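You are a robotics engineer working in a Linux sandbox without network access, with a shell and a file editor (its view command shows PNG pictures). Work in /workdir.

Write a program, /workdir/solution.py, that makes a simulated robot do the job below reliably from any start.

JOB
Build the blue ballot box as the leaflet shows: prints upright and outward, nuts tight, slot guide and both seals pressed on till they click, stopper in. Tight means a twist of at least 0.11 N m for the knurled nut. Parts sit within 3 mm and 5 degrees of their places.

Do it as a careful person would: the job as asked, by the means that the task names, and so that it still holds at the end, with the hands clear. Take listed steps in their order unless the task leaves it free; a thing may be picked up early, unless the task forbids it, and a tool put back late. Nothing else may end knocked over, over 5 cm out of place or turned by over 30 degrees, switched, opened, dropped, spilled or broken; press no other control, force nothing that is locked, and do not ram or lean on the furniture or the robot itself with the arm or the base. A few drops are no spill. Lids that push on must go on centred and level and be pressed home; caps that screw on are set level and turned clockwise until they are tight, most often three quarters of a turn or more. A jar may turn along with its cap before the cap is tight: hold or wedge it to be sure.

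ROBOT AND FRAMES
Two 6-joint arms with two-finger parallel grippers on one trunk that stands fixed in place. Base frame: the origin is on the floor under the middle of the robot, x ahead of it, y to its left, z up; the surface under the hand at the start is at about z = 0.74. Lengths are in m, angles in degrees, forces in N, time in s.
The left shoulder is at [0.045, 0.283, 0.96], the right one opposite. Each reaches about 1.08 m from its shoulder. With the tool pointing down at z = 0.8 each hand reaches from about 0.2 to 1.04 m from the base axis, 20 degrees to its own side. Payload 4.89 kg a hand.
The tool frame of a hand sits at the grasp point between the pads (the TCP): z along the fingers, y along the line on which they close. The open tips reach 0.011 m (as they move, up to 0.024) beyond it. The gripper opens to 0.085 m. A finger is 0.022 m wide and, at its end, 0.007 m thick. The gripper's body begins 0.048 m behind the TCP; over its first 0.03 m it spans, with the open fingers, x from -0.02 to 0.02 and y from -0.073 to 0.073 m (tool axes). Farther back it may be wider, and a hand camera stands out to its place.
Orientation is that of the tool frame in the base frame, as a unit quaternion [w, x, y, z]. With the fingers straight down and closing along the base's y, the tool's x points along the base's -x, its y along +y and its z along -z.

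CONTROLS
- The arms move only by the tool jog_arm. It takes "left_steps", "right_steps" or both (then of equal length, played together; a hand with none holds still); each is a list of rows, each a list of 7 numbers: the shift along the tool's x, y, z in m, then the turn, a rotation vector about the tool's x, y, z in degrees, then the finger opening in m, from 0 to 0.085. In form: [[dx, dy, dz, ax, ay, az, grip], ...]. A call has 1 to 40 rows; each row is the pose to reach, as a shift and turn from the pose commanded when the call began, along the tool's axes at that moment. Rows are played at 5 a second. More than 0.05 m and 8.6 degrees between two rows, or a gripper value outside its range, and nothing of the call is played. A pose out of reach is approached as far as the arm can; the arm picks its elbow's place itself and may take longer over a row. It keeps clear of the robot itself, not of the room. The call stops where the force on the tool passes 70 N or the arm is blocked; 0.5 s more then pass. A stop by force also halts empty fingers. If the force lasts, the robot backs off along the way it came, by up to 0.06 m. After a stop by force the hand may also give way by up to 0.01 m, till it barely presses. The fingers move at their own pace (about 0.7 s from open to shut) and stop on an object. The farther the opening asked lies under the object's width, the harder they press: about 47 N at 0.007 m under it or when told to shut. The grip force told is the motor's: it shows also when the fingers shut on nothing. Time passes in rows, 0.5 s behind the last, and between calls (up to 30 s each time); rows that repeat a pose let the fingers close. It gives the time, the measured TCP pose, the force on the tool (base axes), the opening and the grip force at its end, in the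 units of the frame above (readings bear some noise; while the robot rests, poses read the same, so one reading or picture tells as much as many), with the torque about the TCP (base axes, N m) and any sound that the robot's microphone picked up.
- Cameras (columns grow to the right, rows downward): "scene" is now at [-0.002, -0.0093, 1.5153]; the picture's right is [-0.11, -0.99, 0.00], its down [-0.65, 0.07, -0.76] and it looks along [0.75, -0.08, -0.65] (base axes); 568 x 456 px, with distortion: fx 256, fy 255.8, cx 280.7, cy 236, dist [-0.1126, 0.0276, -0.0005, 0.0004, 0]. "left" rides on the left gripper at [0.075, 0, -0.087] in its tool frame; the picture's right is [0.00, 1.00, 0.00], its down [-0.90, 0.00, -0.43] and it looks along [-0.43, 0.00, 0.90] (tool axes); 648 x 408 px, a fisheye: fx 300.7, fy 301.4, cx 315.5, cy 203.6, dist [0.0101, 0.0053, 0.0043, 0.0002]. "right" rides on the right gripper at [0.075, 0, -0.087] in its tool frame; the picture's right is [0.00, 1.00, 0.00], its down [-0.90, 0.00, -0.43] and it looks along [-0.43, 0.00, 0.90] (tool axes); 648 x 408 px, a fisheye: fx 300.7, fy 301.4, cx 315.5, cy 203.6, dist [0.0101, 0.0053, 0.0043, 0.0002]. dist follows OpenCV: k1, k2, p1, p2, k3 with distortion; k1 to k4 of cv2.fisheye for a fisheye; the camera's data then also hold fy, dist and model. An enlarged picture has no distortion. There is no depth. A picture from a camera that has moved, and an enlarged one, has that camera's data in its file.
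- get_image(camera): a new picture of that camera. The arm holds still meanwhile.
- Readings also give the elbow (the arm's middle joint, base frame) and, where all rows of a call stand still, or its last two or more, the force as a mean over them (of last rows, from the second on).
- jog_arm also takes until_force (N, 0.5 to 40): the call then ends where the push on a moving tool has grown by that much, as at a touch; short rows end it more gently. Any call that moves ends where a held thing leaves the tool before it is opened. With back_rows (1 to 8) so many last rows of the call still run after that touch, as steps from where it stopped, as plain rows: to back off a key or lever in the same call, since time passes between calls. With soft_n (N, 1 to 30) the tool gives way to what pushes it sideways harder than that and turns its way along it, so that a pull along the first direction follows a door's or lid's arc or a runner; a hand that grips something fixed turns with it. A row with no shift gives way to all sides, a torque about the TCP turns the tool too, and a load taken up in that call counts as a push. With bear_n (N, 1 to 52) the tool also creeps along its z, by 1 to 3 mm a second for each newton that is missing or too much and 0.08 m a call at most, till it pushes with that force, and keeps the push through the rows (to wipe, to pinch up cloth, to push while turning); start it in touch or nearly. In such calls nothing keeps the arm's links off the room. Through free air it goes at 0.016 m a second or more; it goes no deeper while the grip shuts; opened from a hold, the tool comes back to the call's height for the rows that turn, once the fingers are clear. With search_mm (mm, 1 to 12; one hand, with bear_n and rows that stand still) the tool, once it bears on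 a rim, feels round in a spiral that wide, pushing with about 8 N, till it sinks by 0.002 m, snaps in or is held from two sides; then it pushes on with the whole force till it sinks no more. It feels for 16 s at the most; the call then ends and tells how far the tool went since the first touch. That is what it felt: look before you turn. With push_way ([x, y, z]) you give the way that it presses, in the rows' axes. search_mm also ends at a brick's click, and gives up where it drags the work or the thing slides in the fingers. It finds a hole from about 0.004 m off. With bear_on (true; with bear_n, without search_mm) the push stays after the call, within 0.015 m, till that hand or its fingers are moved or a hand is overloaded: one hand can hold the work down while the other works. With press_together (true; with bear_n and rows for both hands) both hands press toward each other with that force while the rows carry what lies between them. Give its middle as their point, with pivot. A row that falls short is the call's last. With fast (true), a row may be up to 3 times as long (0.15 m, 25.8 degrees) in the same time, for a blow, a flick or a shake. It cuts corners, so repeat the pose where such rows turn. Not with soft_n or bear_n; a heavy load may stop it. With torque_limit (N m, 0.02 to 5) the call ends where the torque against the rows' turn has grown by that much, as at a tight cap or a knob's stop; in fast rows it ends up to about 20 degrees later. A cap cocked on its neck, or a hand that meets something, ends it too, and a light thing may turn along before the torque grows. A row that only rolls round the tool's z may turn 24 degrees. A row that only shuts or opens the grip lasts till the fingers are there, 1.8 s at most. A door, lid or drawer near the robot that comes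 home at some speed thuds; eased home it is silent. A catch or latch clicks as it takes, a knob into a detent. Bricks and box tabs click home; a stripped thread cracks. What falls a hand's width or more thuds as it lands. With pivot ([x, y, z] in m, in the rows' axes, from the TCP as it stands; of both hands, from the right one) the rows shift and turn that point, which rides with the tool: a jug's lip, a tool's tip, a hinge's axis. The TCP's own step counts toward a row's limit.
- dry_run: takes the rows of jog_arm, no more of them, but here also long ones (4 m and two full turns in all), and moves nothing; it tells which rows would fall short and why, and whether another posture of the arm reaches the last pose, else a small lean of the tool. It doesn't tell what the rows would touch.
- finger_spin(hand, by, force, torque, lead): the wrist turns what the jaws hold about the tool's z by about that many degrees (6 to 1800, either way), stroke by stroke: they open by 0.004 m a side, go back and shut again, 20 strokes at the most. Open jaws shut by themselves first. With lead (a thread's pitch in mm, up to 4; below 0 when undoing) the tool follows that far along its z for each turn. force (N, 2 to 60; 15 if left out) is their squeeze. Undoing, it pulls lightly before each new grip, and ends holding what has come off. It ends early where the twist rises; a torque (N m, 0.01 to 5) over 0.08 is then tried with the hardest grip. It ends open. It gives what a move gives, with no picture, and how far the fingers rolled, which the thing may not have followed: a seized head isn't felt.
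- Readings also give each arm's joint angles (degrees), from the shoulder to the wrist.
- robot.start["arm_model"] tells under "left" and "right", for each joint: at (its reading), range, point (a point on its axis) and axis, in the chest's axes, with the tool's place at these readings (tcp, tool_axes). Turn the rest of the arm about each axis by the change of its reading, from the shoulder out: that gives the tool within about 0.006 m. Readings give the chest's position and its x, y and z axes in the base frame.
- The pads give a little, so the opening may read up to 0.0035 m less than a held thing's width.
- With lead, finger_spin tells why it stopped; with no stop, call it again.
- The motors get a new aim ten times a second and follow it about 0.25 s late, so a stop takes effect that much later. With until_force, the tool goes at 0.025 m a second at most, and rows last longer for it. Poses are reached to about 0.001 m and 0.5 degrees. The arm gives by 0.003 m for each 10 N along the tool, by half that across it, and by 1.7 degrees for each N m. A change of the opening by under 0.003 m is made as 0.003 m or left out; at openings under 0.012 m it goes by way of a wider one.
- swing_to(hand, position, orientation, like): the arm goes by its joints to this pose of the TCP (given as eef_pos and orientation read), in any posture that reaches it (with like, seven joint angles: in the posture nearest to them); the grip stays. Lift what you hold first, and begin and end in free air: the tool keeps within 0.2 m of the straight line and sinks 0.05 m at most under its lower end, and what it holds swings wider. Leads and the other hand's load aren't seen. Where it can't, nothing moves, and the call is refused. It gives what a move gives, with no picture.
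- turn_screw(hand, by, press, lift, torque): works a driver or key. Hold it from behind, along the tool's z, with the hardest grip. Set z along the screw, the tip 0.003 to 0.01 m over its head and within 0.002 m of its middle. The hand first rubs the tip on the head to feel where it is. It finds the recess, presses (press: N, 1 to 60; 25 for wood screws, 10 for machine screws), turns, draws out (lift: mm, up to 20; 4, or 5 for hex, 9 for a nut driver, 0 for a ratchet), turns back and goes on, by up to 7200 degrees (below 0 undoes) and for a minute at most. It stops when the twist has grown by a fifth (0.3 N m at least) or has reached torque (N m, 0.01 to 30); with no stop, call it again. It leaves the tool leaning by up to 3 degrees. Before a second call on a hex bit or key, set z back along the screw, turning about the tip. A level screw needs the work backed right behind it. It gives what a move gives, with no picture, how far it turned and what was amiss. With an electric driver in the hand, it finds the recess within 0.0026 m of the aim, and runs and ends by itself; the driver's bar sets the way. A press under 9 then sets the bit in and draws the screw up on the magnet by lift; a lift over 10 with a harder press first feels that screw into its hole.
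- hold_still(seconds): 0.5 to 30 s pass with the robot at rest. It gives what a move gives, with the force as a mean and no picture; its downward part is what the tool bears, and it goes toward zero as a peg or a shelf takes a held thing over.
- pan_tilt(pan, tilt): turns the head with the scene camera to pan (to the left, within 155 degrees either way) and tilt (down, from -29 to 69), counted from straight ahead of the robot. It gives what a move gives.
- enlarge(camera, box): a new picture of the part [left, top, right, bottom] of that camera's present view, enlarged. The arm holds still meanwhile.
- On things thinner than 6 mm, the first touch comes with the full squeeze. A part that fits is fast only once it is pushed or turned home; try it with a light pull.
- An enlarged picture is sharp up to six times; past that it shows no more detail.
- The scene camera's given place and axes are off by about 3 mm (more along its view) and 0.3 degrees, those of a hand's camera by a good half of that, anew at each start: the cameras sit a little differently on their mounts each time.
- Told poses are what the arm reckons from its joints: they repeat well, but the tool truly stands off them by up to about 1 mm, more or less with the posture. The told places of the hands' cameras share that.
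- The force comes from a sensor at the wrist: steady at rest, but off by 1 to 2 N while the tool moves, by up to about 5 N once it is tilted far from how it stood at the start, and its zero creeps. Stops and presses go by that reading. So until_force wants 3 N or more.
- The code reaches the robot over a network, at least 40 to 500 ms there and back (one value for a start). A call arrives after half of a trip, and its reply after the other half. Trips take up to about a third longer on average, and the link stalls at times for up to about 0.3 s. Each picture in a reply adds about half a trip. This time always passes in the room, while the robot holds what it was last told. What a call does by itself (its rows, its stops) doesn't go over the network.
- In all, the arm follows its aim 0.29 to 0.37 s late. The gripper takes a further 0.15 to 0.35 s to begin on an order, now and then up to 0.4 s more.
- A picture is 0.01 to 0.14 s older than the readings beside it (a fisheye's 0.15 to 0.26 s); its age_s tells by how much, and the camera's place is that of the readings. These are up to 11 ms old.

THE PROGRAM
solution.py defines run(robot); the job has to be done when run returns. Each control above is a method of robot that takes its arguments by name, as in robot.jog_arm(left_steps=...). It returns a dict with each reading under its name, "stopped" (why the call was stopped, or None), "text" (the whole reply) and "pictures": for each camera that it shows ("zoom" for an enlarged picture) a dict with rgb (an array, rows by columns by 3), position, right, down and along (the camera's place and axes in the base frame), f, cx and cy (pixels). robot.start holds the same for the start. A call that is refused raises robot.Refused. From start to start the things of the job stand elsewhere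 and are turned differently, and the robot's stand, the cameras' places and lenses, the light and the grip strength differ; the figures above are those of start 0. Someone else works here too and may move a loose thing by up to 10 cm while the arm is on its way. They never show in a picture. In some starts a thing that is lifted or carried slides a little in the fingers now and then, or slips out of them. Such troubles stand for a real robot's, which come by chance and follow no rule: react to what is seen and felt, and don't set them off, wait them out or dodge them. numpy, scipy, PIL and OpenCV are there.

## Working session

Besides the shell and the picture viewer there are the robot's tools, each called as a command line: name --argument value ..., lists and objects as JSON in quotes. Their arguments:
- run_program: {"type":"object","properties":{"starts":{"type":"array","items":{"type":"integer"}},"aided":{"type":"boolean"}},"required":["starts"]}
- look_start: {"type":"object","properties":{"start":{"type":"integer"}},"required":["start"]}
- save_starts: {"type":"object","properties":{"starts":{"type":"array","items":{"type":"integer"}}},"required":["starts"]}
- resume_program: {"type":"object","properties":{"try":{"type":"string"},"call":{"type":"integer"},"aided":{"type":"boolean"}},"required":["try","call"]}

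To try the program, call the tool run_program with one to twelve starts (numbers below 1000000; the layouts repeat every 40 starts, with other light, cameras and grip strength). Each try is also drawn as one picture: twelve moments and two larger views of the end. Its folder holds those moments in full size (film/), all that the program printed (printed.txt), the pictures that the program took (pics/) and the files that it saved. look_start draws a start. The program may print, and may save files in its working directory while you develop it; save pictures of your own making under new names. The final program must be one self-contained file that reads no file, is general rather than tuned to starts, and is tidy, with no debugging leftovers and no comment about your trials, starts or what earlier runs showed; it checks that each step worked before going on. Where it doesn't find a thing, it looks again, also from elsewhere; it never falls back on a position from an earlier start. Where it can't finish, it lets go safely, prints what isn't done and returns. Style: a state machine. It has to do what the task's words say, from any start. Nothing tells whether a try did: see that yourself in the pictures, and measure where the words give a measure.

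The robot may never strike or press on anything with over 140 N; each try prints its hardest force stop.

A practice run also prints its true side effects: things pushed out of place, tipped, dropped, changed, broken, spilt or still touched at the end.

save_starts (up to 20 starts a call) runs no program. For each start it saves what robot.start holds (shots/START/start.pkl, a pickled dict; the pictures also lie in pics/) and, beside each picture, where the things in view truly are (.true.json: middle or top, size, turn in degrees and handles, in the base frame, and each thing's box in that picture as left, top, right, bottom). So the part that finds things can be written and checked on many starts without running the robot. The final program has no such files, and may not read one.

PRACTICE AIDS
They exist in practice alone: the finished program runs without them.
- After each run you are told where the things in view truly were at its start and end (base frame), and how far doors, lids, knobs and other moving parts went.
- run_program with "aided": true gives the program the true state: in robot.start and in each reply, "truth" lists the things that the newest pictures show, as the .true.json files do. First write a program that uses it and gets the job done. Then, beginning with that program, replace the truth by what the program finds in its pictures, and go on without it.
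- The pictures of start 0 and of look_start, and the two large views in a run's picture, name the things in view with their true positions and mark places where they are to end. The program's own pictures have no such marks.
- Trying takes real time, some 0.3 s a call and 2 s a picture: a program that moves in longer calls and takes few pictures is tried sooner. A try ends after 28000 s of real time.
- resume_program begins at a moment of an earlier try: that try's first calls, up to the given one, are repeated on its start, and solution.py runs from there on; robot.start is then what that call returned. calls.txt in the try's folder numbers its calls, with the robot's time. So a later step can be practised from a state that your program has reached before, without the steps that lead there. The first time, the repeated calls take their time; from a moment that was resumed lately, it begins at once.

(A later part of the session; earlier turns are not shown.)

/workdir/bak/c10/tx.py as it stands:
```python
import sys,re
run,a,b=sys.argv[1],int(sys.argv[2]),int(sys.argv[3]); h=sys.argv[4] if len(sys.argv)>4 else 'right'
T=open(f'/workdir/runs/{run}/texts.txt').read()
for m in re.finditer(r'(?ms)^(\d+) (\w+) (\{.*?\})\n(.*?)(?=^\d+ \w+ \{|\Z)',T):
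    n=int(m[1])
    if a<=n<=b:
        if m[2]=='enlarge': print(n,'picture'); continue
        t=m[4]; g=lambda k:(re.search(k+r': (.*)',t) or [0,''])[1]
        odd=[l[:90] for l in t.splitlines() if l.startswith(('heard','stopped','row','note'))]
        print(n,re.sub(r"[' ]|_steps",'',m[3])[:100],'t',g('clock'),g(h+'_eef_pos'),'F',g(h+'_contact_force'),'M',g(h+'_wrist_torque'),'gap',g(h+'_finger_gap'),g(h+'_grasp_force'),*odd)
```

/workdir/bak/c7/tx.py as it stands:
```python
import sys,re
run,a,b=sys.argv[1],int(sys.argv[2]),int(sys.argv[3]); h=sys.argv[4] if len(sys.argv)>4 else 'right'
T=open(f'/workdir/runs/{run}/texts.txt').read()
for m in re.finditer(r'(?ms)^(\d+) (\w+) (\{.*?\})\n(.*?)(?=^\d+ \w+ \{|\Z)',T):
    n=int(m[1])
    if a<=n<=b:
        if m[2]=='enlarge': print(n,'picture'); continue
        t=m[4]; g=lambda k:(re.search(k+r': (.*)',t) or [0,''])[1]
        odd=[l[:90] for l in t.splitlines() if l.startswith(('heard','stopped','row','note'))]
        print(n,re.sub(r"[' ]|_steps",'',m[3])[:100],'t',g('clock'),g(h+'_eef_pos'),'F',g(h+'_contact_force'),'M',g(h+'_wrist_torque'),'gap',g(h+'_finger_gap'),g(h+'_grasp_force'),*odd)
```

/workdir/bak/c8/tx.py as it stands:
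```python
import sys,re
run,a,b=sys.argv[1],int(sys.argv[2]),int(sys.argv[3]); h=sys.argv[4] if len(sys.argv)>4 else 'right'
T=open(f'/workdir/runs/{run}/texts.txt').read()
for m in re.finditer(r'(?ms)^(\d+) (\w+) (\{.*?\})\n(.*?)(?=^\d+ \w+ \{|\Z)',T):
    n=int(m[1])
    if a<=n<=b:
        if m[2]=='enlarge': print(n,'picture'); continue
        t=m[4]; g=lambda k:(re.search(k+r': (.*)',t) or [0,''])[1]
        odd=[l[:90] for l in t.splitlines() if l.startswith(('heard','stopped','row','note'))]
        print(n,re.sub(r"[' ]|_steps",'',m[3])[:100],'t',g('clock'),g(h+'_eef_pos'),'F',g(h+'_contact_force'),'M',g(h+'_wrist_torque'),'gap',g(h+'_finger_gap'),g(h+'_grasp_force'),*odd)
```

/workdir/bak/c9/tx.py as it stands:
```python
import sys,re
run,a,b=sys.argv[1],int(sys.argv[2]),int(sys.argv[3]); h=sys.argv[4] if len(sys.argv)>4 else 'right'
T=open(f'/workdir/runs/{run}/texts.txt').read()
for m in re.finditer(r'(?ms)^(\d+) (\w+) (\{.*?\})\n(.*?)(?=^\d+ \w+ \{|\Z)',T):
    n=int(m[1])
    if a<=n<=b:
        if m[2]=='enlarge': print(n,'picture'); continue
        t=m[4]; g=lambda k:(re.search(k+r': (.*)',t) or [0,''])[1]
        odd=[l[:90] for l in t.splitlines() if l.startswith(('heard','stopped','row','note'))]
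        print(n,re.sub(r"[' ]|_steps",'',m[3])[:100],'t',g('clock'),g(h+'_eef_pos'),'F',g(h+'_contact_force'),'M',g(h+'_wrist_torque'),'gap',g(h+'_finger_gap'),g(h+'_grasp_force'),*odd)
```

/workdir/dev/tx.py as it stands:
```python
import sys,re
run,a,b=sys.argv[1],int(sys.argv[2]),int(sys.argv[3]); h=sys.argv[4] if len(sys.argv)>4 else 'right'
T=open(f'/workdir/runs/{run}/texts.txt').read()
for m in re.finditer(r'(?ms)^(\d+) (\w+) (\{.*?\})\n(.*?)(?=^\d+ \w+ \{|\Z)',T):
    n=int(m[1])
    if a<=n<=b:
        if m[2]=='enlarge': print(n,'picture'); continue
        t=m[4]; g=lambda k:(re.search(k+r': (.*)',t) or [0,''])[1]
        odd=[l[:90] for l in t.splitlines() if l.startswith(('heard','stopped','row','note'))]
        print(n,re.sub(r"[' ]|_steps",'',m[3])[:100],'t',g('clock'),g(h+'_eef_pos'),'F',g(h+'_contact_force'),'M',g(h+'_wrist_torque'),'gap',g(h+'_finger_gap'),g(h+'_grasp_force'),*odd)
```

run_program --starts '[5000,5003,5006,5009,5012,5015,5018,5021,5024,5027,5030,5033]'

```text
start 5000: the program ran to its end; ended at 859 s after 312 calls; force stops 0; side effects: none; picture: runs/044_start5000/film.png
truly, at the start (base frame, m): ballot box base middle [0.918, -0.116, 0.816], turned -83.0 degrees; corner post middle [0.698, 0.254, 0.805], turned -79.0 degrees; corner post middle [0.709, 0.199, 0.805], turned -79.0 degrees; corner post middle [0.719, 0.144, 0.805], turned -79.0 degrees; corner post middle [0.73, 0.089, 0.805], turned -79.0 degrees; window panel middle [0.865, 0.16, 0.803], turned -83.0 degrees; window panel middle [0.901, 0.164, 0.803], turned -83.0 degrees; printed panel middle [0.936, 0.168, 0.803], turned -83.0 degrees; printed panel middle [0.972, 0.172, 0.803], turned -83.0 degrees; ballot box top plate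 middle [0.971, -0.367, 0.76], turned 89.0 degrees; slot stopper middle [0.945, -0.511, 0.754], turned 1.0 degrees; slot guide middle [0.798, -0.396, 0.749], turned -167.0 degrees; knurled nut middle [0.768, -0.021, 0.747], turned -22.0 degrees; red seal middle [0.724, -0.271, 0.748], turned 46.0 degrees; knurled nut middle [0.838, -0.272, 0.747], turned 56.0 degrees; red seal middle [0.846, -0.533, 0.748], turned -142.0 degrees
truly, at the end (base frame, m): ballot box base middle [0.799, -0.139, 0.816], turned -82.0 degrees; corner post middle [0.852, -0.041, 0.805], turned 8.0 degrees; corner post middle [0.747, -0.236, 0.805], turned -82.0 degrees; corner post middle [0.875, -0.22, 0.805], turned -83.0 degrees; corner post middle [0.723, -0.058, 0.805], turned -84.0 degrees; window panel middle [0.788, -0.049, 0.805], turned -172.0 degrees; window panel middle [0.811, -0.228, 0.805], turned 7.0 degrees; printed panel middle [0.864, -0.13, 0.805], turned 97.0 degrees; printed panel middle [0.734, -0.147, 0.805], turned -82.0 degrees; ballot box top plate middle [0.971, -0.367, 0.76], turned 89.0 degrees; slot stopper middle [0.945, -0.511, 0.754], turned 1.0 degrees; slot guide middle [0.798, -0.396, 0.749], turned -167.0 degrees; knurled nut middle [0.696, -0.44, 0.747], turned -67.0 degrees; red seal middle [0.724, -0.271, 0.748], turned 46.0 degrees; knurled nut middle [0.838, -0.272, 0.747], turned 56.0 degrees; red seal middle [0.846, -0.533, 0.748], turned -142.0 degrees
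POSTS: the post has left the fingers
PANELS: the window has left the fingers
 312  858.7 end wall 1531 cpu 224

start 5003: the program ran to its end; ended at 731 s after 262 calls; force stops 0; side effects: none; picture: runs/044_start5003/film.png
truly, at the start (base frame, m): ballot box base middle [0.787, -0.103, 0.816], turned 21.0 degrees; corner post middle [0.701, 0.232, 0.805], turned -108.0 degrees; corner post middle [0.683, 0.179, 0.805], turned -108.0 degrees; corner post middle [0.666, 0.126, 0.805], turned -108.0 degrees; corner post middle [0.648, 0.073, 0.805], turned -108.0 degrees; window panel middle [0.827, 0.175, 0.803], turned -84.0 degrees; window panel middle [0.862, 0.179, 0.803], turned -84.0 degrees; printed panel middle [0.898, 0.183, 0.803], turned -84.0 degrees; printed panel middle [0.934, 0.187, 0.803], turned -84.0 degrees; ballot box top plate middle [0.877, -0.408, 0.76], turned -90.0 degrees; slot stopper middle [0.63, -0.451, 0.754], turned -103.0 degrees; slot guide middle [0.747, -0.305, 0.749], turned -91.0 degrees; knurled nut middle [0.656, -0.369, 0.747], turned -39.0 degrees; red seal middle [0.635, -0.284, 0.748], turned -172.0 degrees; knurled nut middle [0.61, -0.169, 0.747], turned -155.0 degrees; red seal middle [0.762, -0.394, 0.748], turned 88.0 degrees
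truly, at the end (base frame, m): ballot box base middle [0.777, -0.115, 0.816], turned 25.0 degrees; corner post middle [0.887, -0.135, 0.805], turned -154.0 degrees; corner post middle [0.669, -0.095, 0.805], turned -155.0 degrees; corner post middle [0.724, -0.212, 0.805], turned -155.0 degrees; corner post middle [0.831, -0.018, 0.805], turned -155.0 degrees; window panel middle [0.859, -0.076, 0.805], turned -65.0 degrees; window panel middle [0.695, -0.153, 0.805], turned 115.0 degrees; printed panel middle [0.805, -0.175, 0.805], turned 25.0 degrees; printed panel middle [0.75, -0.056, 0.805], turned -154.0 degrees; ballot box top plate middle [0.877, -0.408, 0.76], turned -90.0 degrees; slot stopper middle [0.63, -0.451, 0.754], turned -103.0 degrees; slot guide middle [0.747, -0.305, 0.749], turned -91.0 degrees; knurled nut middle [0.656, -0.369, 0.747], turned -39.0 degrees; red seal middle [0.635, -0.284, 0.748], turned -172.0 degrees; knurled nut middle [0.61, -0.169, 0.747], turned -155.0 degrees; red seal middle [0.762, -0.394, 0.748], turned 88.0 degrees
PANELS: the window has left the fingers
PANELS: the printed has left the fingers
 262  730.6 end wall 1249 cpu 145

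start 5006: the program ran to its end; ended at 645 s after 269 calls; force stops 0; side effects: none; picture: runs/044_start5006/film.png
truly, at the start (base frame, m): ballot box base middle [0.825, -0.132, 0.816], turned 90.0 degrees; corner post middle [0.725, 0.265, 0.805], turned -107.0 degrees; corner post middle [0.709, 0.212, 0.805], turned -107.0 degrees; corner post middle [0.693, 0.158, 0.805], turned -107.0 degrees; corner post middle [0.677, 0.104, 0.805], turned -107.0 degrees; window panel middle [0.838, 0.116, 0.803], turned -66.0 degrees; window panel middle [0.871, 0.131, 0.803], turned -66.0 degrees; printed panel middle [0.903, 0.145, 0.803], turned -66.0 degrees; printed panel middle [0.936, 0.16, 0.803], turned -66.0 degrees; ballot box top plate middle [0.936, -0.393, 0.76], turned -165.0 degrees; slot stopper middle [0.785, -0.598, 0.754], turned -174.0 degrees; slot guide middle [0.684, -0.21, 0.749], turned 72.0 degrees; knurled nut middle [0.635, -0.124, 0.747], turned -161.0 degrees; red seal middle [0.678, -0.594, 0.748], turned -9.0 degrees; knurled nut middle [0.627, -0.354, 0.747], turned 106.0 degrees; red seal middle [0.68, -0.298, 0.748], turned -115.0 degrees
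truly, at the end (base frame, m): ballot box base middle [0.802, -0.155, 0.816], turned 90.0 degrees; corner post middle [0.867, -0.065, 0.805], turned -90.0 degrees; corner post middle [0.737, -0.245, 0.805], turned -180.0 degrees; corner post middle [0.867, -0.245, 0.805], turned -179.0 degrees; corner post middle [0.737, -0.065, 0.805], turned 179.0 degrees; window panel middle [0.802, -0.065, 0.805], turned 180.0 degrees; window panel middle [0.803, -0.246, 0.805], turned 180.0 degrees; printed panel middle [0.866, -0.155, 0.805], turned 90.0 degrees; printed panel middle [0.736, -0.155, 0.805], turned -90.0 degrees; ballot box top plate middle [0.936, -0.393, 0.76], turned -165.0 degrees; slot stopper middle [0.785, -0.598, 0.754], turned -174.0 degrees; slot guide middle [0.907, -0.599, 0.749], turned -18.0 degrees; knurled nut middle [0.635, -0.124, 0.747], turned -161.0 degrees; red seal middle [0.678, -0.594, 0.748], turned -9.0 degrees; knurled nut middle [0.627, -0.354, 0.747], turned 106.0 degrees; red seal middle [0.68, -0.298, 0.748], turned -115.0 degrees
PANELS: the printed has left the fingers
 269  645.2 end wall 1165 cpu 136

start 5009: the program ran to its end; ended at 651 s after 269 calls; force stops 0; side effects: none; picture: runs/044_start5009/film.png
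truly, at the start (base frame, m): ballot box base middle [0.817, -0.13, 0.816], turned 74.0 degrees; corner post middle [0.657, 0.221, 0.805], turned -92.0 degrees; corner post middle [0.655, 0.165, 0.805], turned -92.0 degrees; corner post middle [0.654, 0.109, 0.805], turned -92.0 degrees; corner post middle [0.652, 0.053, 0.805], turned -92.0 degrees; window panel middle [0.774, 0.12, 0.803], turned -91.0 degrees; window panel middle [0.81, 0.119, 0.803], turned -91.0 degrees; printed panel middle [0.846, 0.119, 0.803], turned -91.0 degrees; printed panel middle [0.882, 0.118, 0.803], turned -91.0 degrees; ballot box top plate middle [0.932, -0.395, 0.76], turned -102.0 degrees; slot stopper middle [0.662, -0.656, 0.754], turned 94.0 degrees; slot guide middle [0.688, -0.289, 0.749], turned -6.0 degrees; knurled nut middle [0.653, -0.361, 0.747], turned 97.0 degrees; red seal middle [0.721, -0.632, 0.748], turned -24.0 degrees; knurled nut middle [0.837, -0.54, 0.747], turned -90.0 degrees; red seal middle [0.64, -0.43, 0.748], turned -154.0 degrees
truly, at the end (base frame, m): ballot box base middle [0.783, -0.141, 0.816], turned 75.0 degrees; corner post middle [0.87, -0.071, 0.805], turned -105.0 degrees; corner post middle [0.697, -0.21, 0.805], turned -108.0 degrees; corner post middle [0.822, -0.245, 0.805], turned -105.0 degrees; corner post middle [0.744, -0.037, 0.805], turned -106.0 degrees; window panel middle [0.807, -0.055, 0.805], turned 165.0 degrees; window panel middle [0.759, -0.228, 0.805], turned -16.0 degrees; printed panel middle [0.846, -0.158, 0.805], turned 74.0 degrees; printed panel middle [0.72, -0.123, 0.805], turned -105.0 degrees; ballot box top plate middle [0.932, -0.395, 0.76], turned -102.0 degrees; slot stopper middle [0.662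, -0.656, 0.754], turned 94.0 degrees; slot guide middle [0.909, -0.641, 0.749], turned -6.0 degrees; knurled nut middle [0.653, -0.361, 0.747], turned 97.0 degrees; red seal middle [0.721, -0.632, 0.748], turned -24.0 degrees; knurled nut middle [0.837, -0.54, 0.747], turned -90.0 degrees; red seal middle [0.64, -0.43, 0.748], turned -154.0 degrees
PANELS: the window has left the fingers
 269  650.3 end wall 1200 cpu 150

start 5012: the program ran to its end; ended at 783 s after 275 calls; force stops 0; side effects: none; picture: runs/044_start5012/film.png
truly, at the start (base frame, m): ballot box base middle [0.704, -0.166, 0.816], turned -96.0 degrees; corner post middle [0.67, 0.191, 0.805], turned -91.0 degrees; corner post middle [0.669, 0.135, 0.805], turned -91.0 degrees; corner post middle [0.668, 0.079, 0.805], turned -91.0 degrees; corner post middle [0.668, 0.023, 0.805], turned -91.0 degrees; window panel middle [0.791, 0.062, 0.803], turned -63.0 degrees; window panel middle [0.823, 0.078, 0.803], turned -63.0 degrees; printed panel middle [0.855, 0.094, 0.803], turned -63.0 degrees; printed panel middle [0.887, 0.11, 0.803], turned -63.0 degrees; ballot box top plate middle [0.93, -0.483, 0.76], turned -106.0 degrees; slot stopper middle [0.619, -0.528, 0.754], turned 87.0 degrees; slot guide middle [0.737, -0.397, 0.749], turned 150.0 degrees; knurled nut middle [0.688, -0.528, 0.747], turned -8.0 degrees; red seal middle [0.743, -0.732, 0.748], turned -174.0 degrees; knurled nut middle [0.804, -0.315, 0.747], turned 152.0 degrees; red seal middle [0.65, -0.365, 0.748], turned 52.0 degrees
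truly, at the end (base frame, m): ballot box base middle [0.704, -0.166, 0.816], turned -96.0 degrees; corner post middle [0.778, -0.083, 0.805], turned -96.0 degrees; corner post middle [0.63, -0.249, 0.805], turned -96.0 degrees; corner post middle [0.759, -0.263, 0.805], turned -96.0 degrees; corner post middle [0.649, -0.07, 0.805], turned -97.0 degrees; window panel middle [0.714, -0.077, 0.805], turned 174.0 degrees; window panel middle [0.695, -0.255, 0.805], turned 174.0 degrees; printed panel middle [0.768, -0.174, 0.805], turned 84.0 degrees; printed panel middle [0.639, -0.159, 0.805], turned -96.0 degrees; ballot box top plate middle [0.93, -0.483, 0.76], turned -106.0 degrees; slot stopper middle [0.619, -0.528, 0.754], turned 87.0 degrees; slot guide middle [0.737, -0.397, 0.749], turned 150.0 degrees; knurled nut middle [0.688, -0.528, 0.747], turned -8.0 degrees; red seal middle [0.743, -0.732, 0.748], turned -174.0 degrees; knurled nut middle [0.804, -0.315, 0.747], turned 152.0 degrees; red seal middle [0.65, -0.365, 0.748], turned 52.0 degrees
POSTS: the post has left the fingers
PANELS: the window has left the fingers
PANELS: the window has been moved
 275  783.2 end wall 1473 cpu 248

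start 5015: the program ran to its end; ended at 639 s after 258 calls; force stops 0; side effects: none; picture: runs/044_start5015/film.png
truly, at the start (base frame, m): ballot box base middle [0.834, -0.135, 0.816], turned 110.0 degrees; corner post middle [0.653, 0.208, 0.805], turned -84.0 degrees; corner post middle [0.658, 0.152, 0.805], turned -84.0 degrees; corner post middle [0.664, 0.096, 0.805], turned -84.0 degrees; corner post middle [0.669, 0.041, 0.805], turned -84.0 degrees; window panel middle [0.829, 0.127, 0.803], turned -87.0 degrees; window panel middle [0.865, 0.129, 0.803], turned -87.0 degrees; printed panel middle [0.901, 0.131, 0.803], turned -87.0 degrees; printed panel middle [0.937, 0.133, 0.803], turned -87.0 degrees; ballot box top plate middle [0.88, -0.386, 0.76], turned -92.0 degrees; slot stopper middle [0.788, -0.526, 0.757], turned -175.0 degrees; slot guide middle [0.69, -0.364, 0.749], turned 20.0 degrees; knurled nut middle [0.666, -0.168, 0.747], turned -60.0 degrees; red seal middle [0.702, -0.569, 0.748], turned -164.0 degrees; knurled nut middle [0.652, -0.108, 0.747], turned 127.0 degrees; red seal middle [0.671, -0.298, 0.748], turned 11.0 degrees
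truly, at the end (base frame, m): ballot box base middle [0.811, -0.146, 0.816], turned 111.0 degrees; corner post middle [0.839, -0.038, 0.805], turned -69.0 degrees; corner post middle [0.782, -0.252, 0.805], turned -66.0 degrees; corner post middle [0.903, -0.206, 0.805], turned -70.0 degrees; corner post middle [0.717, -0.084, 0.805], turned -69.0 degrees; window panel middle [0.779, -0.061, 0.805], turned -159.0 degrees; window panel middle [0.842, -0.229, 0.805], turned -159.0 degrees; printed panel middle [0.871, -0.122, 0.805], turned 111.0 degrees; printed panel middle [0.749, -0.168, 0.805], turned -69.0 degrees; ballot box top plate middle [0.88, -0.386, 0.76], turned -92.0 degrees; slot stopper middle [0.788, -0.526, 0.757], turned -175.0 degrees; slot guide middle [0.69, -0.364, 0.749], turned 20.0 degrees; knurled nut middle [0.666, -0.168, 0.747], turned -60.0 degrees; red seal middle [0.702, -0.569, 0.748], turned -164.0 degrees; knurled nut middle [0.652, -0.108, 0.747], turned 127.0 degrees; red seal middle [0.671, -0.298, 0.748], turned 11.0 degrees
PANELS: the printed has left the fingers
 258  638.5 end wall 1147 cpu 127

start 5018: the program ran to its end; ended at 673 s after 230 calls; force stops 0; side effects: none; picture: runs/044_start5018/film.png
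truly, at the start (base frame, m): ballot box base middle [0.852, -0.137, 0.816], turned -34.0 degrees; corner post middle [0.645, 0.109, 0.805], turned -81.0 degrees; corner post middle [0.654, 0.054, 0.805], turned -81.0 degrees; corner post middle [0.662, -0.002, 0.805], turned -81.0 degrees; corner post middle [0.671, -0.057, 0.805], turned -81.0 degrees; window panel middle [0.812, 0.133, 0.803], turned -87.0 degrees; window panel middle [0.848, 0.135, 0.803], turned -87.0 degrees; printed panel middle [0.884, 0.138, 0.803], turned -87.0 degrees; printed panel middle [0.92, 0.14, 0.803], turned -87.0 degrees; ballot box top plate middle [0.94, -0.398, 0.76], turned -85.0 degrees; slot stopper middle [0.755, -0.62, 0.754], turned -50.0 degrees; slot guide middle [0.657, -0.162, 0.749], turned -131.0 degrees; knurled nut middle [0.674, -0.497, 0.747], turned -4.0 degrees; red seal middle [0.697, -0.318, 0.748], turned 95.0 degrees; knurled nut middle [0.657, -0.585, 0.747], turned -140.0 degrees; red seal middle [0.747, -0.399, 0.748], turned 116.0 degrees
truly, at the end (base frame, m): ballot box base middle [0.793, -0.172, 0.816], turned -33.0 degrees; corner post middle [0.753, -0.068, 0.805], turned -34.0 degrees; corner post middle [0.833, -0.275, 0.805], turned -123.0 degrees; corner post middle [0.904, -0.166, 0.805], turned -33.0 degrees; corner post middle [0.682, -0.177, 0.805], turned -123.0 degrees; window panel middle [0.717, -0.122, 0.805], turned -123.0 degrees; window panel middle [0.621, 0.222, 0.741], turned -170.0 degrees; printed panel middle [0.884, 0.138, 0.803], turned -86.0 degrees; printed panel middle [0.92, 0.14, 0.803], turned -86.0 degrees; ballot box top plate middle [0.94, -0.398, 0.76], turned -85.0 degrees; slot stopper middle [0.755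, -0.62, 0.754], turned -50.0 degrees; slot guide middle [0.667, -0.721, 0.749], turned 139.0 degrees; knurled nut middle [0.674, -0.497, 0.747], turned -4.0 degrees; red seal middle [0.697, -0.318, 0.748], turned 95.0 degrees; knurled nut middle [0.657, -0.585, 0.747], turned -140.0 degrees; red seal middle [0.747, -0.399, 0.748], turned 116.0 degrees
PANELS: the window has left the fingers
PANELS: the left hand can't get there
PANELS: the left hand can't get there
PANELS: the left hand can't get there
PANELS: the left hand can't get there
PANELS: the left hand can't get there
PANELS: the left hand can't get there
PANELS: the left hand can't get there
Not done: 1 x window, 2 x printed, 1 x top, 4 x nut, 2 x seal, 1 x guide, 1 x stopper
 230  672.6 end wall 1314 cpu 220

start 5021: the program ran to its end; ended at 829 s after 318 calls; force stops 0; side effects: none; picture: runs/044_start5021/film.png
truly, at the start (base frame, m): ballot box base middle [0.832, -0.145, 0.816], turned -79.0 degrees; corner post middle [0.737, 0.263, 0.805], turned -98.0 degrees; corner post middle [0.729, 0.208, 0.805], turned -98.0 degrees; corner post middle [0.721, 0.152, 0.805], turned -98.0 degrees; corner post middle [0.714, 0.097, 0.805], turned -98.0 degrees; window panel middle [0.825, 0.153, 0.803], turned -83.0 degrees; window panel middle [0.861, 0.157, 0.803], turned -83.0 degrees; printed panel middle [0.897, 0.161, 0.803], turned -83.0 degrees; printed panel middle [0.932, 0.166, 0.803], turned -83.0 degrees; ballot box top plate middle [0.878, -0.41, 0.76], turned -102.0 degrees; slot stopper middle [0.608, -0.472, 0.754], turned 93.0 degrees; slot guide middle [0.962, -0.213, 0.749], turned 90.0 degrees; knurled nut middle [0.65, -0.404, 0.747], turned -130.0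 degrees; red seal middle [0.7, -0.28, 0.748], turned -100.0 degrees; knurled nut middle [0.757, 0.023, 0.747], turned 146.0 degrees; red seal middle [0.623, -0.617, 0.748], turned 67.0 degrees
truly, at the end (base frame, m): ballot box base middle [0.796, -0.145, 0.816], turned -79.0 degrees; corner post middle [0.842, -0.044, 0.805], turned -79.0 degrees; corner post middle [0.75, -0.246, 0.805], turned -169.0 degrees; corner post middle [0.878, -0.221, 0.805], turned -78.0 degrees; corner post middle [0.715, -0.069, 0.805], turned -76.0 degrees; window panel middle [0.779, -0.057, 0.805], turned -169.0 degrees; window panel middle [0.815, -0.234, 0.805], turned -169.0 degrees; printed panel middle [0.859, -0.131, 0.805], turned 101.0 degrees; printed panel middle [0.733, -0.158, 0.805], turned -79.0 degrees; ballot box top plate middle [0.878, -0.41, 0.76], turned -102.0 degrees; slot stopper middle [0.608, -0.472, 0.754], turned 93.0 degrees; knurled nut middle [0.65, -0.404, 0.747], turned -130.0 degrees; red seal middle [0.7, -0.28, 0.748], turned -100.0 degrees; knurled nut middle [0.763, 0.083, 0.749], turned 136.0 degrees; red seal middle [0.623, -0.617, 0.748], turned 67.0 degrees; knurled nut middle [0.648, -0.265, 0.747], turned 134.0 degrees
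POSTS: the post has left the fingers
PANELS: the window has left the fingers
PANELS: the window has left the fingers
 318  829.0 end wall 1576 cpu 241

start 5024: the program ran to its end; ended at 1717 s after 404 calls; force stops 0; side effects: none; picture: runs/044_start5024/film.png
truly, at the start (base frame, m): ballot box base middle [0.856, -0.128, 0.816], turned 88.0 degrees; corner post middle [0.678, 0.062, 0.805], turned -77.0 degrees; corner post middle [0.691, 0.008, 0.805], turned -77.0 degrees; corner post middle [0.704, -0.047, 0.805], turned -77.0 degrees; corner post middle [0.717, -0.101, 0.805], turned -77.0 degrees; window panel middle [0.834, 0.119, 0.803], turned -84.0 degrees; window panel middle [0.87, 0.123, 0.803], turned -84.0 degrees; printed panel middle [0.906, 0.126, 0.803], turned -84.0 degrees; printed panel middle [0.942, 0.13, 0.803], turned -84.0 degrees; ballot box top plate middle [0.868, -0.454, 0.76], turned -90.0 degrees; slot stopper middle [0.669, -0.574, 0.754], turned -27.0 degrees; slot guide middle [0.852, -0.624, 0.749], turned -5.0 degrees; knurled nut middle [0.702, -0.236, 0.747], turned -45.0 degrees; red seal middle [0.647, -0.402, 0.748], turned -11.0 degrees; knurled nut middle [0.656, -0.197, 0.747], turned 56.0 degrees; red seal middle [0.729, -0.318, 0.748], turned -17.0 degrees
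truly, at the end (base frame, m): ballot box base middle [0.831, -0.233, 0.816], turned 89.0 degrees; corner post middle [0.898, -0.144, 0.805], turned -90.0 degrees; corner post middle [0.765, -0.321, 0.805], turned -90.0 degrees; corner post middle [0.895, -0.323, 0.805], turned -91.0 degrees; corner post middle [0.768, -0.141, 0.805], turned -91.0 degrees; window panel middle [0.832, -0.143, 0.805], turned 179.0 degrees; window panel middle [0.83, -0.322, 0.805], turned 179.0 degrees; printed panel middle [0.811, 0.124, 0.817], turned -83.0 degrees; printed panel middle [0.942, 0.129, 0.803], turned -83.0 degrees; ballot box top plate middle [0.868, -0.454, 0.76], turned -90.0 degrees; slot stopper middle [0.669, -0.574, 0.754], turned -27.0 degrees; slot guide middle [0.852, -0.624, 0.749], turned -5.0 degrees; knurled nut middle [0.702, -0.236, 0.747], turned -45.0 degrees; red seal middle [0.647, -0.402, 0.748], turned -11.0 degrees; knurled nut middle [0.656, -0.197, 0.747], turned 56.0 degrees; red seal middle [0.726, -0.401, 0.748], turned -17.0 degrees
PANELS: the printed has left the fingers
PANELS: the printed has been moved
PANELS: the fingers met something on the way to the printed
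RECOVER: no printed is to be seen
Not done: 2 x printed, 1 x top, 4 x nut, 2 x seal, 1 x guide, 1 x stopper
 404 1716.6 end wall 2692 cpu 996

start 5027: the program ran to its end; ended at 800 s after 215 calls; force stops 0; side effects: none; picture: runs/044_start5027/film.png
truly, at the start (base frame, m): ballot box base middle [0.866, -0.132, 0.816], turned -114.0 degrees; corner post middle [0.66, 0.221, 0.805], turned -88.0 degrees; corner post middle [0.663, 0.165, 0.805], turned -88.0 degrees; corner post middle [0.665, 0.109, 0.805], turned -88.0 degrees; corner post middle [0.668, 0.053, 0.805], turned -88.0 degrees; window panel middle [0.835, 0.19, 0.803], turned -108.0 degrees; window panel middle [0.869, 0.179, 0.803], turned -108.0 degrees; printed panel middle [0.903, 0.168, 0.803], turned -108.0 degrees; printed panel middle [0.937, 0.157, 0.803], turned -108.0 degrees; ballot box top plate middle [1.012, -0.481, 0.76], turned 18.0 degrees; slot stopper middle [0.745, -0.331, 0.754], turned -137.0 degrees; slot guide middle [0.642, -0.274, 0.749], turned 87.0 degrees; knurled nut middle [0.772, 0.037, 0.747], turned -162.0 degrees; red seal middle [0.678, -0.588, 0.748], turned 163.0 degrees; knurled nut middle [0.717, -0.122, 0.747], turned -23.0 degrees; red seal middle [0.691, -0.26, 0.748], turned -9.0 degrees
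truly, at the end (base frame, m): ballot box base middle [0.773, -0.13, 0.816], turned -114.0 degrees; corner post middle [0.87, -0.074, 0.805], turned -114.0 degrees; corner post middle [0.677, -0.185, 0.805], turned -114.0 degrees; corner post middle [0.796, -0.239, 0.805], turned -115.0 degrees; corner post middle [0.751, -0.022, 0.805], turned -114.0 degrees; window panel middle [0.742, 0.202, 0.747], turned -121.0 degrees; window panel middle [0.869, 0.179, 0.803], turned -108.0 degrees; printed panel middle [0.903, 0.168, 0.803], turned -108.0 degrees; printed panel middle [0.937, 0.157, 0.803], turned -108.0 degrees; ballot box top plate middle [1.012, -0.481, 0.76], turned 18.0 degrees; slot stopper middle [0.745, -0.331, 0.754], turned -137.0 degrees; slot guide middle [0.642, -0.274, 0.749], turned 87.0 degrees; knurled nut middle [0.772, 0.037, 0.747], turned -162.0 degrees; red seal middle [0.678, -0.588, 0.748], turned 163.0 degrees; knurled nut middle [0.766, -0.639, 0.747], turned -66.0 degrees; red seal middle [0.691, -0.26, 0.748], turned -9.0 degrees
PANELS: the window has left the fingers
PANELS: the window panel is hemmed in
PANELS: the window panel is hemmed in
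PANELS: the window panel is hemmed in
PANELS: the window panel is hemmed in
PANELS: the window panel is hemmed in
PANELS: the window panel is hemmed in
PANELS: the window panel is hemmed in
Not done: 2 x window, 2 x printed, 1 x top, 4 x nut, 2 x seal, 1 x guide, 1 x stopper
 215  799.7 end wall 1575 cpu 384

start 5030: the program ran to its end; ended at 776 s after 194 calls; force stops 0; side effects: bu panel0 on the floor; picture: runs/044_start5030/film.png
truly, at the start (base frame, m): ballot box base middle [0.854, -0.123, 0.816], turned -12.0 degrees; corner post middle [0.668, 0.251, 0.805], turned -90.0 degrees; corner post middle [0.668, 0.195, 0.805], turned -90.0 degrees; corner post middle [0.667, 0.139, 0.805], turned -90.0 degrees; corner post middle [0.667, 0.083, 0.805], turned -90.0 degrees; window panel middle [0.781, 0.096, 0.803], turned -99.0 degrees; window panel middle [0.816, 0.091, 0.803], turned -99.0 degrees; printed panel middle [0.852, 0.085, 0.803], turned -99.0 degrees; printed panel middle [0.887, 0.08, 0.803], turned -99.0 degrees; ballot box top plate middle [0.908, -0.504, 0.76], turned -98.0 degrees; slot stopper middle [0.726, -0.533, 0.761], turned -114.0 degrees; slot guide middle [0.839, -0.338, 0.749], turned -23.0 degrees; knurled nut middle [0.646, -0.104, 0.747], turned -60.0 degrees; red seal middle [0.625, -0.471, 0.748], turned -19.0 degrees; knurled nut middle [0.708, -0.13, 0.747], turned 85.0 degrees; red seal middle [0.754, -0.64, 0.748], turned 95.0 degrees
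truly, at the end (base frame, m): ballot box base middle [0.784, -0.149, 0.816], turned -12.0 degrees; corner post middle [0.71, -0.067, 0.805], turned -102.0 degrees; corner post middle [0.859, -0.232, 0.805], turned -102.0 degrees; corner post middle [0.886, -0.104, 0.805], turned -102.0 degrees; corner post middle [0.683, -0.195, 0.805], turned -102.0 degrees; window panel middle [0.939, 0.46, 0.001], turned -152.0 degrees; window panel middle [0.816, 0.091, 0.803], turned -99.0 degrees; printed panel middle [0.852, 0.085, 0.803], turned -99.0 degrees; printed panel middle [0.887, 0.08, 0.803], turned -99.0 degrees; ballot box top plate middle [0.908, -0.504, 0.76], turned -98.0 degrees; slot stopper middle [0.726, -0.533, 0.761], turned -114.0 degrees; slot guide middle [0.839, -0.338, 0.749], turned -23.0 degrees; knurled nut middle [0.646, -0.104, 0.747], turned -60.0 degrees; red seal middle [0.625, -0.471, 0.748], turned -19.0 degrees; knurled nut middle [0.845, -0.72, 0.747], turned 38.0 degrees; red seal middle [0.754, -0.64, 0.748], turned 95.0 degrees
PANELS: the window has left the fingers
RECOVER: no window is to be seen
Not done: 2 x window, 2 x printed, 1 x top, 4 x nut, 2 x seal, 1 x guide, 1 x stopper
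 194  776.0 end wall 1542 cpu 386

start 5033: the program ran to its end; ended at 698 s after 274 calls; force stops 0; side effects: none; picture: runs/044_start5033/film.png
truly, at the start (base frame, m): ballot box base middle [0.881, -0.159, 0.816], turned -77.0 degrees; corner post middle [0.761, 0.226, 0.805], turned -87.0 degrees; corner post middle [0.764, 0.17, 0.805], turned -87.0 degrees; corner post middle [0.766, 0.114, 0.805], turned -87.0 degrees; corner post middle [0.769, 0.058, 0.805], turned -87.0 degrees; window panel middle [0.893, 0.122, 0.803], turned -87.0 degrees; window panel middle [0.929, 0.124, 0.803], turned -87.0 degrees; printed panel middle [0.965, 0.126, 0.803], turned -87.0 degrees; printed panel middle [1.001, 0.128, 0.803], turned -87.0 degrees; ballot box top plate middle [0.961, -0.493, 0.76], turned -89.0 degrees; slot stopper middle [0.697, -0.527, 0.754], turned 94.0 degrees; slot guide middle [0.72, -0.384, 0.749], turned -60.0 degrees; knurled nut middle [0.699, -0.076, 0.747], turned -7.0 degrees; red seal middle [0.85, -0.362, 0.748], turned 7.0 degrees; knurled nut middle [0.691, -0.137, 0.747], turned 113.0 degrees; red seal middle [0.831, -0.648, 0.748], turned -24.0 degrees
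truly, at the end (base frame, m): ballot box base middle [0.821, -0.171, 0.816], turned -76.0 degrees; corner post middle [0.863, -0.068, 0.805], turned -76.0 degrees; corner post middle [0.779, -0.273, 0.805], turned -76.0 degrees; corner post middle [0.905, -0.243, 0.805], turned -76.0 degrees; corner post middle [0.736, -0.099, 0.805], turned -77.0 degrees; window panel middle [0.8, -0.083, 0.805], turned -166.0 degrees; window panel middle [0.842, -0.258, 0.805], turned -167.0 degrees; printed panel middle [0.883, -0.156, 0.805], turned 103.0 degrees; printed panel middle [0.757, -0.186, 0.805], turned -77.0 degrees; ballot box top plate middle [0.961, -0.493, 0.76], turned -89.0 degrees; slot stopper middle [0.697, -0.527, 0.754], turned 94.0 degrees; slot guide middle [0.72, -0.384, 0.749], turned -60.0 degrees; knurled nut middle [0.699, -0.076, 0.747], turned -7.0 degrees; red seal middle [0.85, -0.362, 0.748], turned 7.0 degrees; knurled nut middle [0.691, -0.137, 0.747], turned 113.0 degrees; red seal middle [0.831, -0.648, 0.748], turned -24.0 degrees
PANELS: the printed has left the fingers
 274  697.5 end wall 1302 cpu 165
```

```bash
cd /workdir && for s in 5018 5024 5027 5030; do echo "=== $s"; awk '/DROPPED/{f=1} f' runs/044_start$s/trace.txt | grep -v "==" | cut -c1-190 | head -32; done
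```

```text
=== 5018
 159  355.9 DROPPED window row 3 of 9 0.7317 0.0629 0.8970 yaw -89.43 lean 0.31
 161  358.7 TROUBLE the window has left the fingers | check_load < _dropping_travel < go < present < pass_panel < fetch < fit < fit_next < step
 164  366.1   find_again window
 171  381.5   hunt window [0.7318 0.0629]
 173  387.2    fallen window ['v43'] hints 1 1.85 0.6784 0.1670 0.7513 yaw -169.39 lean 88.56 cpu 14.8
 173  387.2   inspect window 0.6784 0.1670 0.7513 yaw -169.39 lean 88.56
 180  417.6    fallen window ['v44', 'v45', 'v46'] hints 1 1.80 0.6592 0.2765 0.7422 yaw 10.11 lean 89.91 cpu 14.5
 180  417.6   inspect -> 0.6592 0.2765 0.7422 yaw 10.11 lean 89.91
 180  417.6   hunt -> 0.6592 0.2765 0.7422 yaw 10.11 lean 89.91
 181  434.4   tow 0.6592 0.2765 0.7422 yaw 10.11 lean 89.91
 186  452.0      ! right row 16 (right hand): touch [ 0.7 -0.2  1.3] z 0.7655 gap 0.0395
 189  457.7   inspect window 0.6130 0.2758 0.7422 yaw 10.11 lean 89.91
 198  480.7    fallen window ['v47', 'v48', 'v49'] hints 1 1.64 0.6116 0.2759 0.7422 yaw 10.10 lean 89.90 cpu 12.3
 198  480.7   inspect -> 0.6116 0.2759 0.7422 yaw 10.10 lean 89.90
 199  495.3   stand_by left window at 0.6116 0.2759 0.7422 yaw 10.10 lean 89.90 tilt 59 spare 15
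 201  501.4 TROUBLE the left hand can't get there | play < arrive < travel < _dropping_travel < go < stand_by < take_up < pass_panel < fetch < fit < fit_next < step
 205  544.2   stand_by left window at 0.6116 0.2759 0.7422 yaw 10.10 lean 89.90 tilt 59 spare 15
 207  548.7 TROUBLE the left hand can't get there | play < arrive < travel < _dropping_travel < go < stand_by < take_up < pass_panel < fetch < fit < fit_next < step
 208  552.2   stand_by left window at 0.6116 0.2759 0.7422 yaw 10.10 lean 89.90 tilt 59 spare 15
 210  556.7 TROUBLE the left hand can't get there | play < arrive < travel < _dropping_travel < go < stand_by < take_up < pass_panel < fetch < fit < fit_next < step
 214  599.4   stand_by left window at 0.6116 0.2759 0.7422 yaw 10.10 lean 89.90 tilt 59 spare 15
 216  603.9 TROUBLE the left hand can't get there | play < arrive < travel < _dropping_travel < go < stand_by < take_up < pass_panel < fetch < fit < fit_next < step
 217  607.4   stand_by left window at 0.6116 0.2759 0.7422 yaw 10.10 lean 89.90 tilt 59 spare 15
 219  611.9 TROUBLE the left hand can't get there | play < arrive < travel < _dropping_travel < go < stand_by < take_up < pass_panel < fetch < fit < fit_next < step
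 223  654.5   stand_by left window at 0.6116 0.2759 0.7422 yaw 10.10 lean 89.90 tilt 59 spare 15
 225  659.0 TROUBLE the left hand can't get there | play < arrive < travel < _dropping_travel < go < stand_by < take_up < pass_panel < fetch < fit < fit_next < step
 226  662.5   stand_by left window at 0.6116 0.2759 0.7422 yaw 10.10 lean 89.90 tilt 59 spare 15
 228  667.0 TROUBLE the left hand can't get there | play < arrive < travel < _dropping_travel < go < stand_by < take_up < pass_panel < fetch < fit < fit_next < step
 230  672.6 end wall 1314 cpu 220
=== 5024
 195  481.4 DROPPED printed row 2 of 10 0.7930 0.0818 0.8610 yaw -87.23 lean 0.56
 197  484.4 TROUBLE the printed has left the fingers | check_load < _dropping_travel < go < present < pass_panel < fetch < fit < fit_next < step
 200  491.9   find_again printed
 207  507.8   hunt printed [0.793  0.0818]
 209  531.8    fallen printed ['v52'] hints 1 0.43 0.7858 0.1243 0.7410 yaw -85.21 lean 15.30 cpu 14.8
 209  531.8   inspect printed 0.7858 0.1243 0.7410 yaw -85.21 lean 15.30
 216  559.2    fallen printed ['v53', 'v54', 'v55'] hints 1 0.06 0.8962 0.1202 0.7460 yaw -84.81 lean 94.29 cpu 15.9
 216  559.2   inspect -> None
 216  559.2    fallen printed ['v52'] hints 1 0.48 0.8407 0.1401 0.7409 yaw -84.51 lean 23.08 cpu 15.1
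 216  559.2   inspect printed 0.8407 0.1401 0.7409 yaw -84.51 lean 23.08
 222  601.0    fallen printed ['v56', 'v57', 'v58'] hints 1 0.08 0.8889 0.1200 0.7426 yaw 94.79 lean 86.46 cpu 16.9
 222  601.0   inspect -> None
 224  621.1    see v59 nut [0.81, 0.84] [-0.1 -1.1  0. ] [0. 0. 0.]
 224  621.1    see v59 nut [0.0, 0.0] NONE
 224  621.1    see v59 nut [0.0, 0.0] NONE
 224  621.1    fallen printed ['v59'] hints 1 0.20 0.8361 0.2452 0.7400 yaw -179.35 lean 45.03 cpu 13.8
 224  621.1   inspect printed 0.8361 0.2452 0.7400 yaw -179.35 lean 45.03
 230  647.5    fallen printed ['v60', 'v61', 'v62'] hints 1 0.14 0.8125 0.3228 0.7418 yaw -179.69 lean 89.93 cpu 15.3
 230  647.5   inspect -> None
 230  647.5    fallen printed ['v59'] hints 1 0.12 0.7150 0.1025 0.8104 yaw 73.68 lean 80.80 cpu 13.4
 232  679.0    fallen printed ['v63'] hints 1 0.18 0.7215 0.0439 0.7401 yaw -73.94 lean 26.63 cpu 14.5
 232  679.0   inspect printed 0.7215 0.0439 0.7401 yaw -73.94 lean 26.63
 238  703.1    fallen printed ['v64', 'v65', 'v66'] hints 1 0.11 0.7174 0.0415 0.7548 yaw -73.09 lean 45.92 cpu 15.2
 238  703.1   inspect -> None
 238  703.1    fallen printed ['v63'] hints 1 0.14 0.8285 -0.0352 0.7415 yaw -76.69 lean 90.00 cpu 14.3
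 240  735.1    fallen printed ['v67'] hints 1 0.21 0.8053 -0.0203 0.7419 yaw -80.20 lean 65.91 cpu 12.8
 240  735.1   inspect printed 0.8053 -0.0203 0.7419 yaw -80.20 lean 65.91
 248  766.4    fallen printed ['v68', 'v69', 'v70'] hints 1 0.07 0.7915 0.0706 0.7359 yaw -76.65 lean 46.16 cpu 14.8
 248  766.4   inspect -> None
 248  766.4    fallen printed ['v67'] hints 1 0.14 0.6432 0.0323 0.8149 yaw 128.30 lean 86.10 cpu 12.3
 251  802.0    fallen printed ['v71'] hints 1 0.84 0.8077 0.1304 0.7360 yaw -84.17 lean 9.60 cpu 11.5
 251  802.0   inspect printed 0.8077 0.1304 0.7360 yaw -84.17 lean 9.60
=== 5027
=== 5030
 127  323.4 DROPPED window row 4 of 8 0.7102 0.0501 0.9175 yaw -90.23 lean 0.41
 128  325.2      ! left heard: thud, thud [0.6 1.4 1.8] z 1.0295 gap 0.0
 129  326.5 TROUBLE the window has left the fingers | check_load < _dropping_travel < go < present < pass_panel < fetch < fit < fit_next < step
 132  334.4   find_again window
 140  353.6   hunt window [0.7102 0.0501]
 142  364.5    see v36 nut [0.75, 0.73] [ 0.7  0.1 -0. ] [-0.  0.  0.]
 142  364.5    fallen window ['v36'] hints 1 0.00 0.7393 -0.0876 0.7415 yaw 169.21 lean 90.01 cpu 13.2
 144  381.5    see v37 nut [0.7, 0.65] [-0.7 -0.3  0. ] [0. 0. 0.]
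 144  381.5    fallen window ['v37'] hints 1 0.00 0.7617 0.1524 0.7415 yaw -88.01 lean 90.00 cpu 12.9
 146  398.7    see v38 nut [0.74, 0.72] [ 0.7  0.4 -0. ] [ 0.  0. -0.]
 146  398.7    fallen window ['v38'] hints 1 0.00 0.6215 0.0508 0.7415 yaw 177.59 lean 90.01 cpu 14.4
 148  416.2    see v39 nut [0.6, 0.62] [-0.   0.2 -0. ] [-0.  0.  0.]
 148  416.2    fallen window ['v39'] hints 1 0.00 0.7503 -0.1148 0.7497 yaw 169.64 lean 45.06 cpu 15.1
 150  434.4    fallen window ['v40'] hints 1 0.00 0.7935 0.2579 0.7414 yaw 175.48 lean 90.01 cpu 15.0
 153  456.5    see v41 nut [0.63, 0.63] [-0.1 -0.1 -0. ] [0. 0. 0.]
 153  456.5    see v41 nut [0.54, 0.56] [-0.7 -0.8 -0. ] [ 0. -0.  0.]
 153  456.5    see v41 guide [0.87] [-0.4 -0.4 -0. ] [-0. -0.  0.]
 153  456.5    fallen window ['v41'] hints 1 0.00 0.7740 -0.1381 0.7661 yaw -96.50 lean 80.47 cpu 14.2
 156  480.3    fallen window ['v42'] hints 1 0.00 0.7879 -0.0515 0.7906 yaw 165.83 lean 91.99 cpu 12.9
 158  495.9    fallen window ['v43'] hints 1 0.00 0.8259 0.4118 0.7414 yaw 0.04 lean 90.00 cpu 12.5
 161  516.7    see v44 nut [0.63, 0.63] [ 0.   0.3 -0. ] [-0. -0.  0.]
 161  516.7    see v44 guide [] [-0.2  0.2 -0.1] [-0.  0.  0.]
 161  516.7    fallen window ['v44'] hints 1 0.00 0.8061 -0.2299 0.7511 yaw 160.36 lean 91.45 cpu 12.3
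 163  532.6    see v45 nut [0.65, 0.65] [ 0.  -0.1 -0. ] [-0.  0.  0.]
 163  532.6    see v45 nut [0.64, 0.64] [ 0.7 -0.3 -0. ] [-0.  0.  0.]
 163  532.6    see v45 seal [] [-0.   0.1 -0. ] [-0.  0.  0.]
 163  532.6    see v45 guide [0.79, 0.79] [ 0.6  0.1 -0.1] [ 0.  0. -0.]
 163  532.6    see v45 stopper [0.81, 0.83] [-0.6  0.7  0.2] [-0.9  0.1 -0.1]
 163  532.6    fallen window ['v45'] hints 1 0.00 0.7793 -0.3897 0.7415 yaw -94.48 lean 90.00 cpu 13.7
 165  551.1    see v46 nut [0.54, 0.54] [-0.2  0.4 -0. ] [-0. -0. -0.]
 165  551.1    see v46 guide [0.82, 0.82] [ 0.   0.2 -0.1] [-0. -0. -0.]
 165  551.1    fallen window ['v46'] hints 1 0.00 0.9258 -0.5212 0.7455 yaw -97.31 lean 90.00 cpu 11.9
```

```bash
cd /workdir && export OMP_NUM_THREADS=1 && python3 dev/tx.py 044_start5018 200 201 | cut -c1-400 | head -30; echo; awk '/left the fingers/{f=1} f' runs/044_start5027/trace.txt | grep -v "==" | cut -c1-170 | head -22; echo;  awk '/ 251 /{f=1} f' runs/044_start5024/trace.txt | grep -v "==\|see v" | cut -c1-170 | head -24; ls runs/044_start5024/film
```

```text
200 {left:(2,[0.0,0.0,0.0,0.0,0.0,0.0,0.019])} t 497.4 [0.3218, -0.65, 1.049] F [0.1, 0.2, 0.2] M [-0.01, 0.02, 0.01] gap 0.0395 0.1
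201 {left:(18,[-0.1338,0.0624,0.2047,68.9113,58.8096,44.4043,0.019])} t 501.4 [0.3219, -0.65, 1.0489] F [0.2, -0.1, -0.3] M [0.04, 0.06, 0.01] gap 0.0395 0.0

 127  303.1 TROUBLE the window has left the fingers | check_load < arrive < travel < _dropping_travel < go < present < pass_panel < fetch < fit < fit_next < step
 130  310.8   find_again window
 130  310.8   hunt window [0.746  0.0919]
 133  318.7    see v33 nut [0.62, 0.62] [-0.1  0.  -0. ] [ 0.  0. -0.]
 133  318.7    fallen window ['v33'] hints 1 1.51 0.7886 0.1733 0.7461 yaw -121.38 lean 86.10 cpu 15.1
 133  318.7   inspect window 0.7886 0.1733 0.7461 yaw -121.38 lean 86.10
 139  346.1    fallen window ['v34', 'v35', 'v36'] hints 1 0.96 0.7884 0.1735 0.7443 yaw -121.44 lean 86.43 cpu 13.2
 139  346.1   inspect -> 0.7884 0.1735 0.7443 yaw -121.44 lean 86.43
 139  346.1   hunt -> 0.7884 0.1735 0.7443 yaw -121.44 lean 86.43
 140  361.7   tow 0.7884 0.1735 0.7443 yaw -121.44 lean 86.43
 140  361.7 TROUBLE the window panel is hemmed in | tow < take_up < pass_panel < fetch < fit < fit_next < step
 143  369.8   find_again window
 143  369.8   hunt window [0.7884 0.1735]
 146  407.3    see v38 nut [0.67, 0.67] [ 0.1 -0.2 -0. ] [ 0.  0. -0.]
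 146  407.3    fallen window ['v38'] hints 1 2.23 0.7882 0.1736 0.7466 yaw -121.24 lean 86.03 cpu 17.4
 146  407.3   inspect window 0.7882 0.1736 0.7466 yaw -121.24 lean 86.03
 152  436.5    fallen window ['v39', 'v40', 'v41'] hints 2 1.06 0.7882 0.1735 0.7442 yaw -121.47 lean 86.37 cpu 16.0
 152  436.5   inspect -> 0.7882 0.1735 0.7442 yaw -121.47 lean 86.37
 152  436.5   hunt -> 0.7882 0.1735 0.7442 yaw -121.47 lean 86.37
 154  456.1   tow 0.7882 0.1735 0.7442 yaw -121.47 lean 86.37
 154  456.1 TROUBLE the window panel is hemmed in | tow < take_up < pass_panel < fetch < fit < fit_next < step
 155  459.6   find_again window

 251  802.0    fallen printed ['v71'] hints 1 0.84 0.8077 0.1304 0.7360 yaw -84.17 lean 9.60 cpu 11.5
 251  802.0   inspect printed 0.8077 0.1304 0.7360 yaw -84.17 lean 9.60
 257  824.5    fallen printed ['v72', 'v73', 'v74'] hints 1 0.26 0.7873 0.1319 0.7384 yaw -85.02 lean 0.36 cpu 15.5
 257  824.5   inspect -> 0.7873 0.1319 0.7384 yaw -85.02 lean 0.36
 257  824.5   hunt -> 0.7873 0.1319 0.7384 yaw -85.02 lean 0.36
 259  843.6   stand_by left printed at 0.7873 0.1319 0.7384 yaw -85.02 lean 0.36 tilt 44 spare 7
 262  850.5 TROUBLE the printed has been moved | update < stand_by < take_up < pass_panel < fetch < fit < fit_next < step
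 267  895.7   stand_by left printed at 0.7873 0.1162 0.7384 yaw -85.05 lean 1.80 tilt 43 spare 7
 271  905.0      ! left row 6 (left hand): touch [ 1.7  0.1 -0.9] z 0.8718 gap 0.0105
 271  905.0 TROUBLE the fingers met something on the way to the printed | pinch < take_up < pass_panel < fetch < fit < fit_next < step
 274  912.5   find_again printed
 281  927.3   hunt printed [0.7855 0.1156]
 283  931.4    fallen printed ['v81'] hints 1 0.47 0.7879 0.1165 0.7392 yaw -82.98 lean 4.09 cpu 15.7
 283  931.4   inspect printed 0.7879 0.1165 0.7392 yaw -82.98 lean 4.09
 289  957.4    fallen printed ['v82', 'v83', 'v84'] hints 2 0.20 0.7876 0.1192 0.7385 yaw -83.43 lean 1.56 cpu 20.1
 289  957.4   inspect -> None
 289  957.4    fallen printed ['v81'] hints 1 0.19 0.7315 -0.0326 0.8177 yaw 108.52 lean 124.31 cpu 16.1
 289  957.4   inspect printed 0.7315 -0.0326 0.8177 yaw 108.52 lean 124.31
 296  999.9    fallen printed ['v85', 'v86', 'v87'] hints 1 0.09 0.7880 0.0856 0.7413 yaw -78.84 lean 48.33 cpu 15.0
 296  999.9   inspect -> None
 298 1018.1    fallen printed ['v88'] hints 1 0.57 0.8448 0.3288 0.7213 yaw -175.96 lean 78.49 cpu 17.6
 298 1018.1   inspect printed 0.8448 0.3288 0.7213 yaw -175.96 lean 78.49
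 305 1050.2    fallen printed ['v89', 'v90', 'v91'] hints 1 0.18 0.8171 0.3094 0.7583 yaw 179.87 lean 73.09 cpu 17.2
 305 1050.2   inspect -> None
00_0s.png
01_63s.png
02_104s.png
03_170s.png
04_244s.png
05_344s.png
06_428s.png
07_639s.png
08_949s.png
09_1320s.png
10_1484s.png
11_1717s.png
```

```bash
cd /workdir && export OMP_NUM_THREADS=1 && python3 dev/lv.py 044_start5024:52:r 044_start5024:53:r 044_start5024:54:r 044_start5024:55:r 044_start5024:71:r 044_start5024:49:r
```

```text
(no output)
```

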